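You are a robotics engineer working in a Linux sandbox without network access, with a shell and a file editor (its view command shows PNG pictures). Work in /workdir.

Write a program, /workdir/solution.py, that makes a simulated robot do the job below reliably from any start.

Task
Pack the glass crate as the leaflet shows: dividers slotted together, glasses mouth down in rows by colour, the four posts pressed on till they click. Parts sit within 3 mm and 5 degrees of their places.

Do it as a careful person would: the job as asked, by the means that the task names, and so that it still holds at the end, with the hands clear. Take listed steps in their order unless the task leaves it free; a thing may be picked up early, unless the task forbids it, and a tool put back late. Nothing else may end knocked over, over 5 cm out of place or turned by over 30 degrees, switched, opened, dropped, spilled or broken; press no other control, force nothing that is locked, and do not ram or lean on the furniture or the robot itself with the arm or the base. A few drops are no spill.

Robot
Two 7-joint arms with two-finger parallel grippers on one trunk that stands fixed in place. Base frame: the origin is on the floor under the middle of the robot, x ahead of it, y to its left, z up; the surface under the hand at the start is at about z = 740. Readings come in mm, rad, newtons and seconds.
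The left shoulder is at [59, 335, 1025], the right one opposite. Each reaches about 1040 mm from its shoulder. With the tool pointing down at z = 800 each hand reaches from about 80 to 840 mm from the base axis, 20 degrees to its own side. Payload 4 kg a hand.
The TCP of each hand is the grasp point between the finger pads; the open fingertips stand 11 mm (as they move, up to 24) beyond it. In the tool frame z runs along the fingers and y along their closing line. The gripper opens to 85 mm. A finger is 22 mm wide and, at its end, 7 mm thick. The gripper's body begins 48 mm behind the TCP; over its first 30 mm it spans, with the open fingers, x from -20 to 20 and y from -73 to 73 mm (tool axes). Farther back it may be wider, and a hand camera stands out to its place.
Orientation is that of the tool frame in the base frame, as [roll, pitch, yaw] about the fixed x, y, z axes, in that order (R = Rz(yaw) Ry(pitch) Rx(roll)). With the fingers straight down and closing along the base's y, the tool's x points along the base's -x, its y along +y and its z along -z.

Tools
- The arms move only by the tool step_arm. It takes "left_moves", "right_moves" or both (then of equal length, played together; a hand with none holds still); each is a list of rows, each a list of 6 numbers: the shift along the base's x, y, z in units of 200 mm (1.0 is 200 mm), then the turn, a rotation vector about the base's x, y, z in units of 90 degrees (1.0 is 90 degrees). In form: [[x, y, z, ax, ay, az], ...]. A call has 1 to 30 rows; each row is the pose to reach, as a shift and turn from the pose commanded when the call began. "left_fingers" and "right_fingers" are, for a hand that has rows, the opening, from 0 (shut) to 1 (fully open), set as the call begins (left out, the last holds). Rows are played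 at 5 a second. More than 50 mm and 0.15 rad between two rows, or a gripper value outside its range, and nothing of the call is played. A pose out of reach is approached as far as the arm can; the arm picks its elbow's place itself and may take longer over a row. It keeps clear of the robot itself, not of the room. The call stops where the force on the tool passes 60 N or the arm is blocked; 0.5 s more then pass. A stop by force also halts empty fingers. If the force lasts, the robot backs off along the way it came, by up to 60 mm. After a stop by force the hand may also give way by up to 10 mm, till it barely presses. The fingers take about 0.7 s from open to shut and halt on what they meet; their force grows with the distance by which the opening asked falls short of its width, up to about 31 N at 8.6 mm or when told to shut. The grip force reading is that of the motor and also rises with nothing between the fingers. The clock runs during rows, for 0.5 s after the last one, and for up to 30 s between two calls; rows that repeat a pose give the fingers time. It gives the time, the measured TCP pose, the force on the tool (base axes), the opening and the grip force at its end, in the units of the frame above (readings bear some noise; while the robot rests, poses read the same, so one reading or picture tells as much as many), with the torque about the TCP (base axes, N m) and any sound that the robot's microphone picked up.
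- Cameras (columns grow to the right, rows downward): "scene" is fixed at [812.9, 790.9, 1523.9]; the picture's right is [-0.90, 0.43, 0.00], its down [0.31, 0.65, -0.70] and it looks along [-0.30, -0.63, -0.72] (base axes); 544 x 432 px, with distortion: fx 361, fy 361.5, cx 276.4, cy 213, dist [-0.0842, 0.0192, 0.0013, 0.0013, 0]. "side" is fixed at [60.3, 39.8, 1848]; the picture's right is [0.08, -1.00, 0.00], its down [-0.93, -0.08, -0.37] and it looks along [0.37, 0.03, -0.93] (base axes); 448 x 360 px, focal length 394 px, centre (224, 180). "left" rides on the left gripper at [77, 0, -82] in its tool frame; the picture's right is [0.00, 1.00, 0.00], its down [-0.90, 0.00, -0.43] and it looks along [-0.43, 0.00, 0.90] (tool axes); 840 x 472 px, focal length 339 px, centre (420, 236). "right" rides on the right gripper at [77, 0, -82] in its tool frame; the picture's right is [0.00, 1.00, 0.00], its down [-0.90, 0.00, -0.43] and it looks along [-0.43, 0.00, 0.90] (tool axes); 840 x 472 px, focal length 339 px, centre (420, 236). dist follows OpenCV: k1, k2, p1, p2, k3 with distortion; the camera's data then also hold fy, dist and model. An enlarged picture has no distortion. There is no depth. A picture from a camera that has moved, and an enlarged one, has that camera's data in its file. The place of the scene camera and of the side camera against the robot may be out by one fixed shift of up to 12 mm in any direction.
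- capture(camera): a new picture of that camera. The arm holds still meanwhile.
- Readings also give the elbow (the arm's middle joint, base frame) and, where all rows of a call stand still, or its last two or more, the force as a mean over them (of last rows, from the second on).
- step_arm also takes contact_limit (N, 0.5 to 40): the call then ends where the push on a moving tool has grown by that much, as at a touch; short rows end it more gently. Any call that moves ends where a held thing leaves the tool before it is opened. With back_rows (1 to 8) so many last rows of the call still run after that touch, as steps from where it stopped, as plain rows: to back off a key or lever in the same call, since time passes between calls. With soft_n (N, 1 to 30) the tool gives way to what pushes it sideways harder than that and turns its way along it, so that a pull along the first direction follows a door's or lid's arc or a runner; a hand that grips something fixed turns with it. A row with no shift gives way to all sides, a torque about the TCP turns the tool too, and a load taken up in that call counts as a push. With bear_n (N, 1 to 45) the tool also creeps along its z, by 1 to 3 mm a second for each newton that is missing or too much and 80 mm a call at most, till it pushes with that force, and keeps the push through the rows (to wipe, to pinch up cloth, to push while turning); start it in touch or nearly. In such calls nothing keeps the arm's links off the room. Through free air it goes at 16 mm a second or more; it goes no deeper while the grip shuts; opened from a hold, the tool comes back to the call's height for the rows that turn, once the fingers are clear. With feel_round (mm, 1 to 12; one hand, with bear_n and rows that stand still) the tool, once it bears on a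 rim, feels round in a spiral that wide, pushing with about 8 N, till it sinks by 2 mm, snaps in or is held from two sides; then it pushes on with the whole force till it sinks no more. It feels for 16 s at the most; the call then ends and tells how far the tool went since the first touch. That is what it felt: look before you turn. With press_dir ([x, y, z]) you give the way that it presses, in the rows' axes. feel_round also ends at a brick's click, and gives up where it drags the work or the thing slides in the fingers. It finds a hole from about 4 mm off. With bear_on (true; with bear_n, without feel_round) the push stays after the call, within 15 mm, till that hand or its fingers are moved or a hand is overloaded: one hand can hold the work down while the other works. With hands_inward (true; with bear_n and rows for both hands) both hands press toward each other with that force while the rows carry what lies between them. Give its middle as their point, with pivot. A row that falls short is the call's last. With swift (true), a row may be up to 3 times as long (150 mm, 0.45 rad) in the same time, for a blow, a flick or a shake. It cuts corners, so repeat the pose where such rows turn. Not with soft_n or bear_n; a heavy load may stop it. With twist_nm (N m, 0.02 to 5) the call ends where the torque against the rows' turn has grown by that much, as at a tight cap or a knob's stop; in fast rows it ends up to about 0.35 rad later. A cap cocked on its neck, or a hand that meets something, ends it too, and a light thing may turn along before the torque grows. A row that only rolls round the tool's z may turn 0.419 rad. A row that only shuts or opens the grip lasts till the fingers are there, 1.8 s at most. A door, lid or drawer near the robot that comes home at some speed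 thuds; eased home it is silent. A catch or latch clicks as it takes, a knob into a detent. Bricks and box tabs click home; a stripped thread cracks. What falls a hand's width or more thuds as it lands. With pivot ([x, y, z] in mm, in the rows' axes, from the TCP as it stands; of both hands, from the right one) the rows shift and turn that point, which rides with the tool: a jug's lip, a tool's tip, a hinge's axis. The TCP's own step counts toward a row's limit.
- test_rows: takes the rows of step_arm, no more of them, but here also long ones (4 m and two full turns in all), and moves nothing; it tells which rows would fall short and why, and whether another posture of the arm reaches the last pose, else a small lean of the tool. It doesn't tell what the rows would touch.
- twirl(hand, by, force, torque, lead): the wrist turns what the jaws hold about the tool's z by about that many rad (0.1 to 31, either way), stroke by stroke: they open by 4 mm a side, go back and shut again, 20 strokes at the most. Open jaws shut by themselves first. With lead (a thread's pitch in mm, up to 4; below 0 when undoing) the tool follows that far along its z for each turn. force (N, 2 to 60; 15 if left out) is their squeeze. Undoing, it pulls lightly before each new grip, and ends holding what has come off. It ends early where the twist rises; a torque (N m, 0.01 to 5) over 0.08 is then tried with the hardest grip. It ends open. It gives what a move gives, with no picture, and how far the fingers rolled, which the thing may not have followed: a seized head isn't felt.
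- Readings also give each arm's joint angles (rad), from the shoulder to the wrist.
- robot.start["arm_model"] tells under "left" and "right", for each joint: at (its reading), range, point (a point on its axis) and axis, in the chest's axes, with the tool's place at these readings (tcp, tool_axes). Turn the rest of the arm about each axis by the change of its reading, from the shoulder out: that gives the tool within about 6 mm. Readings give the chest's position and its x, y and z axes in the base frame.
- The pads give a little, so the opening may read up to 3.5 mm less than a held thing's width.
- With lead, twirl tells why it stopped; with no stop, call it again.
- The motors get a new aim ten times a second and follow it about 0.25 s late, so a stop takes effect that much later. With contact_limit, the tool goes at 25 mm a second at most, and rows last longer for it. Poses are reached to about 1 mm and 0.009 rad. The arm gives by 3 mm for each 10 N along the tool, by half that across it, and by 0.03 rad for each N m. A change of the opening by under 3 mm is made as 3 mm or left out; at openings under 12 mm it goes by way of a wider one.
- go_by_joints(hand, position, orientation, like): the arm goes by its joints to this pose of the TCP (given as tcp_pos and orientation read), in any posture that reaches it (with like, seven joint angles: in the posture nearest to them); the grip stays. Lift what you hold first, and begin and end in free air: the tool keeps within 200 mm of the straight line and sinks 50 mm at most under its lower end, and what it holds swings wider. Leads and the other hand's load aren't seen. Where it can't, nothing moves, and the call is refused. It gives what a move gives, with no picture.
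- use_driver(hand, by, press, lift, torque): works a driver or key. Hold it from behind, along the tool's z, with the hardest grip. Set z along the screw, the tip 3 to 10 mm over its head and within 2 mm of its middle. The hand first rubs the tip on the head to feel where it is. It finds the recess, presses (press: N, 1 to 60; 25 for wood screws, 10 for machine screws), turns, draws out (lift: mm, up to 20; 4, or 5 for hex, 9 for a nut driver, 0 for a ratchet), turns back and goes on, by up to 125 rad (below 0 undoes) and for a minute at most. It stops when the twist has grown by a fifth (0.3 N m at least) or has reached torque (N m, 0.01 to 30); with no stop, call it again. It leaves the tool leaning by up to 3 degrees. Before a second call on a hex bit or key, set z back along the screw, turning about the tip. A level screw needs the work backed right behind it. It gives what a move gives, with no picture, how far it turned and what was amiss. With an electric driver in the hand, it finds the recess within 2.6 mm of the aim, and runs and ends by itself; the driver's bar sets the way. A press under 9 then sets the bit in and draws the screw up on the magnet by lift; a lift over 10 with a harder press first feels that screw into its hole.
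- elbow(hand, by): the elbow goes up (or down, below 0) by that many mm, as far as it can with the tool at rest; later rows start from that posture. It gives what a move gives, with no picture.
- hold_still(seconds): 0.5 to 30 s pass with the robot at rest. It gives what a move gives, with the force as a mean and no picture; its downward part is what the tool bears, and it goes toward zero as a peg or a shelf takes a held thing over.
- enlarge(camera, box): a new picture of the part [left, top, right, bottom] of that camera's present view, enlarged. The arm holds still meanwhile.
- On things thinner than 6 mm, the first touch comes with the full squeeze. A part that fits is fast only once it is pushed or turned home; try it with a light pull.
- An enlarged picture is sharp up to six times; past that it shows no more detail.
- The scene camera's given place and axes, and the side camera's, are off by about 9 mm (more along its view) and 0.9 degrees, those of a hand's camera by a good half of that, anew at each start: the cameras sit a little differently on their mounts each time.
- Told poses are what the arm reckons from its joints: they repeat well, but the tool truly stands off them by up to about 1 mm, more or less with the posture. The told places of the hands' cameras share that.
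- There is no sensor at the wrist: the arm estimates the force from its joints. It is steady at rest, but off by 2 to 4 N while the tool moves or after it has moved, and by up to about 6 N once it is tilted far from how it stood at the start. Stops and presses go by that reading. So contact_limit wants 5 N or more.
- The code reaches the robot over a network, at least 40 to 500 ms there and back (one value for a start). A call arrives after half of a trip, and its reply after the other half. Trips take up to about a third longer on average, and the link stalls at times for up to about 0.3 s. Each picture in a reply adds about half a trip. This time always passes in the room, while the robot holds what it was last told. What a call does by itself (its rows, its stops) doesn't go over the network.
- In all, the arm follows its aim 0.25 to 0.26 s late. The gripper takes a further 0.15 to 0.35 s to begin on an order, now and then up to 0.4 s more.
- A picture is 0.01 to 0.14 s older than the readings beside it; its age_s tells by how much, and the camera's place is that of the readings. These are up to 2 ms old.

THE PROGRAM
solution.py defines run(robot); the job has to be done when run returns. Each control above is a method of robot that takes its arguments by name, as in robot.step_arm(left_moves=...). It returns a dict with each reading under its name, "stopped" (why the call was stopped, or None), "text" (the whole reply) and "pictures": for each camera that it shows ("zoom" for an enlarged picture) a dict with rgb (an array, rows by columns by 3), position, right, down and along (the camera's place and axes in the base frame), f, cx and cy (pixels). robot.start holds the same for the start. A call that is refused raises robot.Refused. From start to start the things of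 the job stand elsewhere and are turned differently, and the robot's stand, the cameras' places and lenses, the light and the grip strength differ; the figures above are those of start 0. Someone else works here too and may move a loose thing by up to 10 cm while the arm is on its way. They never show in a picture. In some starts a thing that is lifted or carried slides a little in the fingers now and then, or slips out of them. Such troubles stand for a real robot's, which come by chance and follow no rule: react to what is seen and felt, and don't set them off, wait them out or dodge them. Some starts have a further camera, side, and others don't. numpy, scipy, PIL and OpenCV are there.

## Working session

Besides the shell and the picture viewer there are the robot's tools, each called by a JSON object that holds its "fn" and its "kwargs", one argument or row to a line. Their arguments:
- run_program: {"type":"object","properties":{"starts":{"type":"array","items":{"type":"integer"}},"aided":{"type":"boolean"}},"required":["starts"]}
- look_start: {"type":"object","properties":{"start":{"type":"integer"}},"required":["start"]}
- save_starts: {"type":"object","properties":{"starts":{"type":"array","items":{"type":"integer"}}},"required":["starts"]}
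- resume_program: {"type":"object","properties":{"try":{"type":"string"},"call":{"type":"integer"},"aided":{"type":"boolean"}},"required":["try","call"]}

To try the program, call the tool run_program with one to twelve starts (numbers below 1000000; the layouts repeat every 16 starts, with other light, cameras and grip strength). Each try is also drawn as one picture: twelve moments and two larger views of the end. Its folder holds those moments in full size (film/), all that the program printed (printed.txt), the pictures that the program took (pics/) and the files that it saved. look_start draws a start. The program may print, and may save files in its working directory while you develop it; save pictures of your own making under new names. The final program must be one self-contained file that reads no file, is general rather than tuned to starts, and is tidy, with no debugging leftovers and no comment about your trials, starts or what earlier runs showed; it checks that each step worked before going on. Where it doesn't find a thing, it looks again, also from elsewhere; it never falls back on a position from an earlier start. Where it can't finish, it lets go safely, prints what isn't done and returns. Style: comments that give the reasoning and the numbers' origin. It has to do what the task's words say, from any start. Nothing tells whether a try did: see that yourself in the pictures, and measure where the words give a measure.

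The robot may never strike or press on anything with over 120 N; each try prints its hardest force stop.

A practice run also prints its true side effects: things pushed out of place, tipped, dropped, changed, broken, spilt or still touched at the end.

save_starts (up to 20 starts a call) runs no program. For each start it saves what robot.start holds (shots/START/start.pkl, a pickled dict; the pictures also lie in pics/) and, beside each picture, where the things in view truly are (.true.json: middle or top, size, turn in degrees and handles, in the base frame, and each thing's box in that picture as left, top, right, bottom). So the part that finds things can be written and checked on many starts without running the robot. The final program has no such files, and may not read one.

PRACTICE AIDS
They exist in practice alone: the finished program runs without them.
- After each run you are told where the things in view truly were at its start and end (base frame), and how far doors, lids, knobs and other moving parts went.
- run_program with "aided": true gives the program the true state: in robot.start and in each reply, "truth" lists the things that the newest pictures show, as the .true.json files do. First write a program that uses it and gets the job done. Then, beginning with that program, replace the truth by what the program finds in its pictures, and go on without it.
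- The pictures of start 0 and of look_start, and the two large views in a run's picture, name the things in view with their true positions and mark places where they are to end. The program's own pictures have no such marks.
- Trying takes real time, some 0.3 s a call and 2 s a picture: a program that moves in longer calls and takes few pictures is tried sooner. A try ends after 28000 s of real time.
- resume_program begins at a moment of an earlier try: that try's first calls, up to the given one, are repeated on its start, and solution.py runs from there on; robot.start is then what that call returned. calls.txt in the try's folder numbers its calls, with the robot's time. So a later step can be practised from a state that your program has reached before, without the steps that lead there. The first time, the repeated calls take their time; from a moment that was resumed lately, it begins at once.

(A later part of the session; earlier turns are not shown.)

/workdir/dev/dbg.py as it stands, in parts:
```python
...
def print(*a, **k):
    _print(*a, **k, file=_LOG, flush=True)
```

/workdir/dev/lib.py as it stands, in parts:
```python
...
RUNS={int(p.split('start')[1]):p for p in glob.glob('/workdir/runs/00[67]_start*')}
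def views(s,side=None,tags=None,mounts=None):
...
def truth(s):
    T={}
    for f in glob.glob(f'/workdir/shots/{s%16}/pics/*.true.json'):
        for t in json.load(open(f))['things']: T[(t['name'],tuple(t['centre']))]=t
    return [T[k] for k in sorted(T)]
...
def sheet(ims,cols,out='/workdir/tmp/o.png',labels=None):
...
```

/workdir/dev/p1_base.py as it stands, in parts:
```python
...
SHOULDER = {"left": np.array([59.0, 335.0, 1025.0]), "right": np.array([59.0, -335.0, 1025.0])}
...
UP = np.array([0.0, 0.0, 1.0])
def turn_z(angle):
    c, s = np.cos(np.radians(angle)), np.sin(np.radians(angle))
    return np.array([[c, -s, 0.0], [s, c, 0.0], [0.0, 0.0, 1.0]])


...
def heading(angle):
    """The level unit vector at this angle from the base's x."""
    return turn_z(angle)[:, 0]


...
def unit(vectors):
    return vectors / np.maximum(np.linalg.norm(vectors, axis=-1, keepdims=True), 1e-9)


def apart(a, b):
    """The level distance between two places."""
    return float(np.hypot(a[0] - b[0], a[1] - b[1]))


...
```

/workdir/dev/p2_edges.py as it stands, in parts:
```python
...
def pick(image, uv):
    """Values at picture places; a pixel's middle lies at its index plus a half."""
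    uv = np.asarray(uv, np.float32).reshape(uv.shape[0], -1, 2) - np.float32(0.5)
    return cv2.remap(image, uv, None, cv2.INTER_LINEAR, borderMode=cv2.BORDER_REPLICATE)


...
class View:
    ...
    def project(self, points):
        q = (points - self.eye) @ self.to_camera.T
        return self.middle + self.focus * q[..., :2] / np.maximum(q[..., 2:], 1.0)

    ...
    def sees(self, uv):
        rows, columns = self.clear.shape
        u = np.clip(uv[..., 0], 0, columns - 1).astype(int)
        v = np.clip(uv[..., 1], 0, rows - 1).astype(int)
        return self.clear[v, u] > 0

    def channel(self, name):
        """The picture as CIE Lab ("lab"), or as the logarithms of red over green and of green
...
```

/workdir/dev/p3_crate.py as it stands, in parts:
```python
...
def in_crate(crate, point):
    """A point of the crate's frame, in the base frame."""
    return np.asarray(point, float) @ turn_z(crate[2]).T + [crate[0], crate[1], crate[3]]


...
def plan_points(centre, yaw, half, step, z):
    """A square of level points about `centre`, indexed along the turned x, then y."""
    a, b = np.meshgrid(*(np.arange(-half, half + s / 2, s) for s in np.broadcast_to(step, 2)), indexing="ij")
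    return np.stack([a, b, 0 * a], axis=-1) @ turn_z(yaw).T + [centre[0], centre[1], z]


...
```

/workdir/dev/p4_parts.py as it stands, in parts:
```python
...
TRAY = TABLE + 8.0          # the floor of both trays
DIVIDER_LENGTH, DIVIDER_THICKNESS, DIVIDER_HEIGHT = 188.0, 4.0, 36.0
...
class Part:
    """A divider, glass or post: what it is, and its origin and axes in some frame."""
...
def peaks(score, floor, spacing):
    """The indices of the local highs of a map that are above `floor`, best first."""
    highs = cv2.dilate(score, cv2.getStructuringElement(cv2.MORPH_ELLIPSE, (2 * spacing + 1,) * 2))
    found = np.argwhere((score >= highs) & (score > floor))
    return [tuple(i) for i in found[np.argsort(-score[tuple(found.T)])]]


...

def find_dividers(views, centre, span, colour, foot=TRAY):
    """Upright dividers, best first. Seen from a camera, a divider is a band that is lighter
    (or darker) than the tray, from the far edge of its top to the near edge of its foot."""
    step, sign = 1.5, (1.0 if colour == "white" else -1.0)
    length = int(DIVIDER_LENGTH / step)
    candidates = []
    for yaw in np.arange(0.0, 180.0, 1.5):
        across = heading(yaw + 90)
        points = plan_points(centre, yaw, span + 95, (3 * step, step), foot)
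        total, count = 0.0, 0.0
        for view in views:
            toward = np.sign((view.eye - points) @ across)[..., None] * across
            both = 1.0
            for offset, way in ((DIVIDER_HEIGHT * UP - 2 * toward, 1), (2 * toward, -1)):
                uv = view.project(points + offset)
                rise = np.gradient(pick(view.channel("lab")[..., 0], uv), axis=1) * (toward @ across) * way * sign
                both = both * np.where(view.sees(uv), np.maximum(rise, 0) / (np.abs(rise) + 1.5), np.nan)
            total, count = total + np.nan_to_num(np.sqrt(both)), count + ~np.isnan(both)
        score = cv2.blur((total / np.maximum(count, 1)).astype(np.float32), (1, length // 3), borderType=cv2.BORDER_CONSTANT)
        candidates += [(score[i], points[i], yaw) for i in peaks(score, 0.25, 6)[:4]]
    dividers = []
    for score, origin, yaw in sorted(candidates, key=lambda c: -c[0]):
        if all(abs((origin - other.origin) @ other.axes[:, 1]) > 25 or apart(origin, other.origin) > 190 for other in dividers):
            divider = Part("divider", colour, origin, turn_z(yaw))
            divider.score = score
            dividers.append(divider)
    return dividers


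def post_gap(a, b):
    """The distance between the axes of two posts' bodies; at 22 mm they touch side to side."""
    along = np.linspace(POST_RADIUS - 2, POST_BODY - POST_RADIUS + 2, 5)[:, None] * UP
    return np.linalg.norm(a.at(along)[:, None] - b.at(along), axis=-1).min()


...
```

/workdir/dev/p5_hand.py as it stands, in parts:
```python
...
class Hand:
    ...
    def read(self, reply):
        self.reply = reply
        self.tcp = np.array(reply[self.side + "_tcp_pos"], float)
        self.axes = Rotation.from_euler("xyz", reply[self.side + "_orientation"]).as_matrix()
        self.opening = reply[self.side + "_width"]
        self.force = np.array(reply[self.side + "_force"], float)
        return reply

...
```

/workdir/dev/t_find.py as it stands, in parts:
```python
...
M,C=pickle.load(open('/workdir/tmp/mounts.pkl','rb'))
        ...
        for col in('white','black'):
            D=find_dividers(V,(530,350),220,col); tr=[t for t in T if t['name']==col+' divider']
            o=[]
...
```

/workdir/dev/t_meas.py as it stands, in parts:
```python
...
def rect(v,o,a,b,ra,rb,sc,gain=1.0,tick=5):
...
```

```bash
cd /workdir && python3 dev/t_find.py d 0 1 2 3 5 8 13; python3 dev/t_find.py p 0 1 3 5 8 13
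```

```text
0 white ['0.91 [ 1.27 -0.18] -0.5', '0.89 [ 0.94 -0.54] -0.5', '0.64 [ 264.65 -162.59] -71.0'] 4.0s
0 black ['0.61 [ -65.13 -169.06] -84.5', '0.60 [-2.8   2.87] 1.0', '0.58 [ 0.61 60.6 ] -0.5'] 7.8s
1 white ['0.91 [-1.13 -0.44] 0.5', '0.90 [-1.24  0.6 ] 0.5', '0.41 [  65.15 -221.22] -1.0'] 4.1s
1 black ['0.61 [-0.78 -0.05] 0.5', '0.43 [  3.61 101.5 ] 0.5', '0.43 [-0.89  1.  ] 0.5'] 8.2s
2 white ['0.87 [1.09 0.69] 0.0', '0.86 [-3.29 -0.39] 0.0', '0.51 [-30.58 202.3 ] 79.5'] 3.4s
2 black ['0.65 [1.65 1.48] -1.5', '0.62 [  0.92 114.77] 0.0', '0.61 [141.6  -61.51] -16.5'] 6.8s
3 white ['0.86 [ 0.4 -0.2] 0.5', '0.85 [-0.35 -0.42] 0.5', '0.52 [ -29.  -233.5] -85.0'] 3.6s
3 black ['0.64 [-2.7   2.38] -1.0', '0.62 [  0.07 114.95] 0.5', '0.62 [-1.92  2.66] -1.0'] 7.1s
5 white ['0.89 [ 0.99 -0.15] -0.5', '0.89 [1.43 0.34] -0.5', '0.66 [-296.49  -33.4 ] 7.0'] 3.9s
5 black ['0.66 [-21.95 231.86] -0.5', '0.62 [-3.95 60.86] -0.5', '0.59 [-289.75   30.19] 7.0'] 7.9s
8 white ['0.83 [-0.68 -0.46] 0.0', '0.76 [-1.12 -1.22] 0.0', '0.61 [  44.05 -198.98] 82.5'] 3.9s
8 black ['0.68 [-1.82  0.62] 1.5', '0.63 [ -62.5 -205.5] 81.0', '0.63 [-1.4   5.01] 0.0'] 7.8s
13 white ['0.83 [-2.17 -1.03] 0.0', '0.82 [-6.35 -0.7 ] 0.0', '0.60 [-81.52 235.79] 81.0'] 4.1s
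13 black ['0.60 [-2.63 60.52] 0.0', '0.59 [2.09 4.85] 0.0', '0.59 [ 59.45 -62.68] 7.5'] 8.1s
0 2.1s
    [277.05 240.94 750.87] lean 90 head -92 score 0.81 share 0.90 
    [373.64 355.43 758.46] lean 90 head -99 score 0.73 share 0.89 ([374.0, 356.0, 759.0], -83.0, 90)
    [320.41 338.06 758.85] lean 90 head -83 score 0.73 share 0.89 
    [390.8  433.01 753.73] lean 90 head 111 score 0.66 share 0.46 ([392.0, 432.0, 759.0], 108.0, 90)
1 2.3s
    [330.34 181.47 759.08] lean 90 head -73 score 0.80 share 0.90 
    [290.92 119.28 759.33] lean 90 head -107 score 0.79 share 0.93 
    [317.53 333.73 758.86] lean 90 head -22 score 0.75 share 0.89 ([316.0, 333.0, 759.0], -112.0, 90)
    [267.5  278.27 758.91] lean 90 head 9 score 0.69 share 0.90 ([266.0, 278.0, 759.0], 98.0, 90)
3 2.3s
    [405.77 444.07 758.75] lean 90 head -160 score 0.81 share 0.87 ([407.0, 445.0, 759.0], -70.0, 90)
    [416.73 313.17 758.87] lean 90 head 46 score 0.73 share 0.80 
    [434.06 293.21 758.96] lean 90 head -173 score 0.68 share 0.79 
    [439.32 356.33 759.39] lean 90 head 95 score 0.67 share 0.84 ([439.0, 356.0, 759.0], 6.0, 90)
5 2.0s
    [330.45 445.91 769.19] lean 0 head -147 score 0.81 share 0.92 ([331.0, 446.0, 768.0], -91.0, 0)
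    [351.27 389.04 758.16] lean 90 head -98 score 0.80 share 0.92 
    [306.6  295.91 758.81] lean 90 head 179 score 0.79 share 0.81 
    [393.67 575.22 750.51] lean 90 head 162 score 0.61 share 0.87 ([394.0, 575.0, 751.0], 73.0, 90)
8 2.2s
    [386.14 138.99 749.7 ] lean 90 head -74 score 0.84 share 0.93 
    [509.54 241.26 758.91] lean 90 head -147 score 0.84 share 0.85 
    [492.94 319.94 758.81] lean 90 head -112 score 0.78 share 0.90 ([493.0, 320.0, 759.0], 158.0, 90)
    [483.66 362.27 758.38] lean 90 head 160 score 0.68 share 0.88 ([484.0, 361.0, 759.0], -110.0, 90)
13 2.0s
    [440.37 376.34 758.07] lean 90 head -145 score 0.83 share 0.79 
    [459.44 456.13 758.42] lean 90 head -2 score 0.75 share 0.80 ([458.0, 456.0, 759.0], 12.0, 90)
    [416.43 324.47 759.51] lean 90 head 112 score 0.69 share 0.89 
    [370.44 524.07 751.1 ] lean 90 head 80 score 0.66 share 0.72 ([369.0, 524.0, 751.0], 168.0, 90)
```

```bash
cd /workdir && python3 - <<'EOF'
s=open('dev/p4_parts.py').read()
a=s.index('def find_dividers'); b=s.index('def post_gap')
s=s[:a]+'''def find_dividers(views, centre, span, colour, yaws, foot=TRAY):
    """Upright dividers, best first. From any side a divider is a colourless band that is
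    lighter (or darker) than what shows beyond its top and before its foot."""
    step, sign = 1.5, (1.0 if colour == "white" else -1.0)
    candidates = []
    for yaw in yaws:
        across = heading(yaw + 90)
        points = plan_points(centre, yaw, span + 95, (3 * step, step), foot)
        total, count = 0.0, 0.0
        for view in views:
            toward = np.sign((view.eye - points) @ across)[..., None] * across
            uvs = [view.project(points + offset) for offset in
                   (8 * UP, 28 * UP, DIVIDER_HEIGHT * UP - 5 * toward, 5 * toward)]
            low, high, beyond, before = (sign * np.log(pick(view.channel("lab")[..., 0], uv) + 5) for uv in uvs)
            contrast = np.minimum(low - before, high - beyond)
            contrast -= np.linalg.norm(pick(view.channel("hue"), uvs[1]), axis=-1) / 200
            seen = view.sees(uvs[2]) & view.sees(uvs[3])
            total, count = total + seen * np.clip(contrast, -0.2, 0.4), count + seen
        score = cv2.blur((total / np.maximum(count, 1)).astype(np.float32), (3, int(DIVIDER_LENGTH / step / 3)),
                         borderType=cv2.BORDER_CONSTANT)
        candidates += [(score[i], points[i], yaw) for i in peaks(score, 0.03, 6)[:4]]
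    dividers = []
    for score, origin, yaw in sorted(candidates, key=lambda c: -c[0]):
        if all(abs((origin - other.origin) @ other.axes[:, 1]) > 25 or apart(origin, other.origin) > 190 for other in dividers):
            divider = Part("divider", colour, origin, turn_z(yaw))
            divider.score = score
            dividers.append(divider)
    return dividers


'''+s[b:]
open('dev/p4_parts.py','w').write(s)
EOF
sed -i 's/find_dividers(V,(530,350),220,col)/find_dividers(V,(530,350),220,col,np.arange(60,120,2.))/' dev/t_find.py; python3 dev/t_find.py d
```

```text
0 white ['0.38 [ 4.95 -0.66] 0.0', '0.37 [ 0.3  -0.31] 0.0', '0.15 [ 147.99 -201.73] 10.0'] 1.7s
0 black ['0.34 [3.36 2.09] -2.0', '0.25 [0.61 1.98] 0.0', '0.13 [-221.35   39.62] 8.0'] 3.2s
1 white ['0.36 [3.46 0.34] -1.0', '0.34 [ 2.15 -0.72] -1.0', '0.17 [ -38.6  -218.96] -3.0'] 1.7s
1 black ['0.27 [-0.93  0.56] 1.0', '0.16 [0.93 0.71] -1.0', '0.12 [-198.65  268.41] -13.0'] 3.3s
2 white ['0.36 [ 0.56 -1.03] -1.0', '0.30 [ 0.78 -1.67] 1.0', '0.12 [ 250.28 -161.93] -25.0'] 1.8s
2 black ['0.34 [-1.64 -1.39] -1.0', '0.31 [-2.1   0.98] 1.0', '0.14 [140.47 -57.47] -17.0'] 3.3s
3 white ['0.34 [-0.15 -1.46] -1.0', '0.31 [-5.14 -0.5 ] 1.0', '0.14 [  93.37 -189.32] 9.0'] 1.7s
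3 black ['0.35 [-2.55  3.12] 3.0', '0.32 [-1.92  1.16] -1.0', '0.08 [136.46 -86.52] -9.0'] 3.2s
4 white ['0.37 [1.25 0.05] 0.0', '0.34 [ 1.03 -1.27] 0.0', '0.15 [ 152.55 -185.43] 4.0'] 1.9s
4 black ['0.35 [1.48 2.45] -4.0', '0.31 [-0.68  0.92] -2.0', '0.14 [-246.26   52.09] 10.0'] 3.4s
5 white ['0.35 [ 2.58 -0.19] -1.0', '0.34 [-1. -0.] 1.0', '0.24 [-296.49  -33.4 ] 7.0'] 1.7s
5 black ['0.34 [1.  0.5] 1.0', '0.27 [-0.  1.] 1.0', '0.18 [-289.75   33.19] 7.0'] 3.2s
6 white ['0.37 [ 2. -1.] 0.0', '0.36 [-2.5 -0.5] 0.0', '0.15 [ 173.  -230.5] 0.0'] 1.7s
6 black ['0.34 [-1.5  1. ] 0.0', '0.20 [-2.5  1.5] 0.0', '0.10 [ 29. 231.] 0.0'] 3.3s
7 white ['0.35 [2.  0.5] 0.0', '0.34 [2. 0.] 0.0', '0.29 [ 11. -78.] 0.0'] 1.7s
7 black ['0.37 [ 2. -1.] 0.0', '0.36 [ 2.  -0.5] 0.0', '0.14 [157.43 -63.68] -26.0'] 3.2s
8 white ['0.32 [-0.02 -1.12] 1.0', '0.30 [-0.84 -2.06] -1.0', '0.22 [-13.52 -82.12] 1.0'] 1.6s
8 black ['0.36 [ 0.66 -0.89] 1.0', '0.36 [1.18 4.35] 1.0', '0.12 [ 169.13 -109.42] -21.0'] 3.1s
9 white ['0.32 [-3.63 -1.83] -1.0', '0.30 [-2.79 -1.4 ] -1.0', '0.14 [ 179.48 -185.06] 5.0'] 1.7s
9 black ['0.33 [-0.88  0.26] 1.0', '0.31 [0.02 0.75] -1.0', '0.08 [-241.68   17.63] 5.0'] 3.2s
10 white ['0.33 [ 0.46 -1.26] 1.0', '0.32 [0.38 0.7 ] 1.0', '0.19 [-352.97   -7.85] 9.0'] 1.7s
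10 black ['0.35 [-0.05  0.13] -1.0', '0.28 [1.57 0.31] 1.0', '0.18 [-348.84   57.54] 9.0'] 3.2s
11 white ['0.32 [ 0.88 -1.  ] -1.0', '0.30 [ 0.8  -0.53] -1.0', '0.12 [ 116.54 -174.79] -7.0'] 1.7s
11 black ['0.34 [ 2. -1.] 1.0', '0.31 [-3.5  1. ] 1.0', '0.15 [-318.83    7.41] -3.0'] 3.2s
13 white ['0.30 [-6.35 -2.2 ] 0.0', '0.28 [-2.17 -1.03] 0.0', '0.17 [ 16.15 -78.7 ] 0.0'] 1.7s
13 black ['0.34 [2.09 4.85] 0.0', '0.31 [-4.66  2.77] 2.0', '0.14 [-351.59  -59.41] -10.0'] 3.3s
14 white ['0.36 [ 3.44 -0.62] -1.0', '0.35 [-1.28 -0.8 ] -1.0', '0.13 [ 101.8  -219.75] 3.0'] 1.8s
14 black ['0.35 [ 1.69 -0.53] -1.0', '0.25 [3.01 0.53] -1.0', '0.08 [ 147.71 -111.57] -19.0'] 3.3s
```

```bash
cd /workdir && python3 - <<'EOF'
s=open('dev/p4_parts.py').read()
s=s.replace('''            contrast -= np.linalg.norm(pick(view.channel("hue"), uvs[1]), axis=-1) / 200
''','''            face, ground = pick(view.channel("hue"), uvs[1]), pick(view.channel("hue"), uvs[3])
            contrast = contrast * (ground[..., 0] > ground[..., 1] + 6) - np.linalg.norm(face, axis=-1) / 200
''').replace('''    lighter (or darker) than what shows beyond its top and before its foot."""''','''    lighter (or darker) than what shows beyond its top, and than the pink before its foot."""''')
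open('dev/p4_parts.py','w').write(s)
EOF
python3 dev/t_find.py d 1 5 6 7 8 10 13
cat > dev/t_lab.py <<'EOF'
__name__='x'
exec(open('/workdir/dev/t_meas.py').read())
ims=[]
for s in sorted(RUNS):
    c=C[s,'left']; V=views(s,None,('start','survey','cratev'),M)
    out=[]
    for k in range(4):
        ck=c+[0,0,90*k,0]
        P=in_crate(ck,[(x,-99.5,z) for x in np.arange(-40,41,4) for z in(12,17,22,27)])
        r=[]
        for v in V:
            d=(v.eye-P.mean(0)); g=np.degrees(np.arcsin(unit(d)@heading(ck[2]-90))); uv=v.project(P)
            if g>15 and v.sees(uv).mean()>0.7:
                r.append(int(np.percentile(pick(v.channel('hue'),uv)[:,0,0][v.sees(uv)],60)))
                if k==0 and len(ims)<4 and g>30 and len(r)==1: ims.append(rect(v,in_crate(ck,(0,-99.5,0)),heading(ck[2]),UP,(-110,110),(-5,55),2.5,1,20))
        out.append(r)
    print(s,round(c[2]),out)
sheet(ims,2)
EOF
python3 dev/t_lab.py
```

```text
1 white ['0.35 [ 1.68 -0.28] 1.0', '0.33 [ 2.15 -0.72] -1.0', '0.03 [ 159.44 -238.49] -15.0'] 1.7s
1 black ['0.27 [-0.93  0.56] 1.0', '0.16 [0.93 0.71] -1.0'] 3.3s
5 white ['0.34 [ 2.58 -0.19] -1.0', '0.34 [-1. -0.] 1.0'] 1.6s
5 black ['0.34 [1.  0.5] 1.0', '0.27 [-0.  1.] 1.0', '0.07 [-26.26 231.31] -1.0'] 3.1s
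6 white ['0.35 [-2.5 -0.5] 0.0', '0.32 [ 2. -1.] 0.0'] 1.6s
6 black ['0.34 [-1.5  1. ] 0.0', '0.20 [-2.5  1.5] 0.0', '0.09 [ 15.5 231. ] 0.0'] 3.2s
7 white ['0.35 [2.  0.5] 0.0', '0.34 [2. 0.] 0.0', '0.29 [ 11. -78.] 0.0'] 1.7s
7 black ['0.37 [ 2. -1.] 0.0', '0.36 [ 2.  -0.5] 0.0', '0.06 [  2.  119.5] 0.0'] 3.3s
8 white ['0.32 [-0.02 -1.12] 1.0', '0.30 [-0.84 -2.06] -1.0', '0.22 [-13.52 -82.12] 1.0'] 1.6s
8 black ['0.36 [ 0.66 -0.89] 1.0', '0.36 [1.18 4.35] 1.0', '0.08 [ 0.66 65.11] 1.0'] 3.1s
10 white ['0.33 [0.46 0.24] 1.0', '0.32 [0.38 0.7 ] 1.0', '0.05 [ 192.21 -186.87] -15.0'] 1.6s
10 black ['0.35 [-0.05  0.13] -1.0', '0.28 [1.57 0.31] 1.0'] 3.1s
13 white ['0.25 [-2.17 -1.03] 0.0', '0.23 [-6.35 -0.7 ] 0.0'] 1.5s
13 black ['0.34 [2.09 4.85] 0.0', '0.31 [-4.66  2.77] 2.0', '0.07 [-2.63 65.02] 0.0'] 3.0s
0 2 [[24, 19, 12], [], [0, 0, 0], []]
1 -91 [[9], [0, 0, 0], [], [-1, 0]]
2 -8 [[16, 21, 14], [], [2, 2], [3]]
3 -90 [[16], [5, 5], [], [4, 3, 5]]
4 4 [[15, 17, 12], [], [1, 1], []]
5 -85 [[], [4, 3], [], [0, 0, 0]]
6 -93 [[13], [0, 0], [], [1, 2]]
7 175 [[16], [4, 1], [4, 3, 3, 4], []]
8 -89 [[22], [3, 3], [], [2, 2]]
9 -92 [[20, 17], [4, 4, 4], [], [3, 3, 3]]
10 -85 [[], [5, 5], [], [5, 4, 4]]
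11 -94 [[14], [5, 5], [], [5, 6]]
13 -15 [[21, 22, 15], [4], [0], [1]]
14 -87 [[], [2, 1], [], [1, 1]]Traceback (most recent call last):
  File "/workdir/dev/t_lab.py", line 18, in <module>
    sheet(ims,2)
    ~~~~~^^^^^^^
  File "<string>", line 39, in sheet
ValueError: max() iterable argument is empty
```

View /workdir/tmp/o.png

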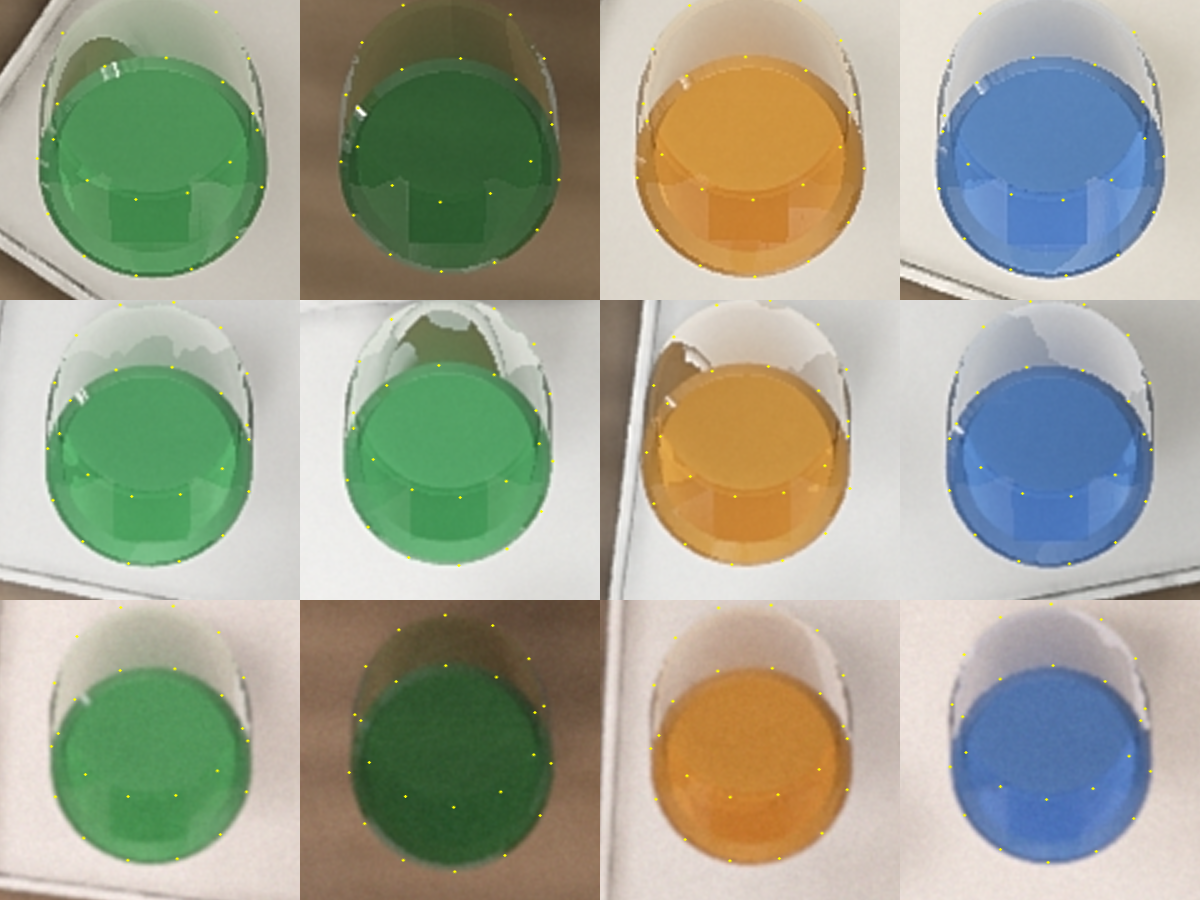

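```bash
cd /workdir && sed -i 's/len(ims)<4 and g>30 and len(r)==1/len(ims)<6 and g>22/' dev/t_lab.py && python3 dev/t_lab.py >/dev/null; python3 - <<'EOF'
exec(open('/workdir/dev/lib.py').read())
for s in range(16):
    t=[t for t in truth(s) if t['name']=='glass crate'][0]
    print(s,t['centre'][:2],t['yaw'],round(apart(t['centre'],SHOULDER['left'])),round(apart(t['centre'],SHOULDER['right'])),end=' | ')
EOF
```

```text
0 [470.0, 57.0] 2.0 496 568 | 1 [413.0, -106.0] -91.0 566 422 | 2 [538.0, 66.0] -8.0 549 625 | 3 [517.0, 10.0] -89.0 562 573 | 4 [501.0, 82.0] 4.0 509 608 | 5 [417.0, 114.0] -85.0 421 574 | 6 [435.0, -60.0] -93.0 545 466 | 7 [613.0, 84.0] 175.0 608 695 | 8 [596.0, -23.0] -89.0 645 621 | 9 [522.0, 25.0] -92.0 557 586 | 10 [419.0, 109.0] -84.0 425 572 | 11 [495.0, 114.0] -94.0 489 626 | 12 [388.0, -5.0] -87.0 473 466 | 13 [534.0, 74.0] -15.0 542 627 | 14 [489.0, -27.0] -87.0 562 529 | 15 [468.0, 22.0] -88.0 515 543 | 
```

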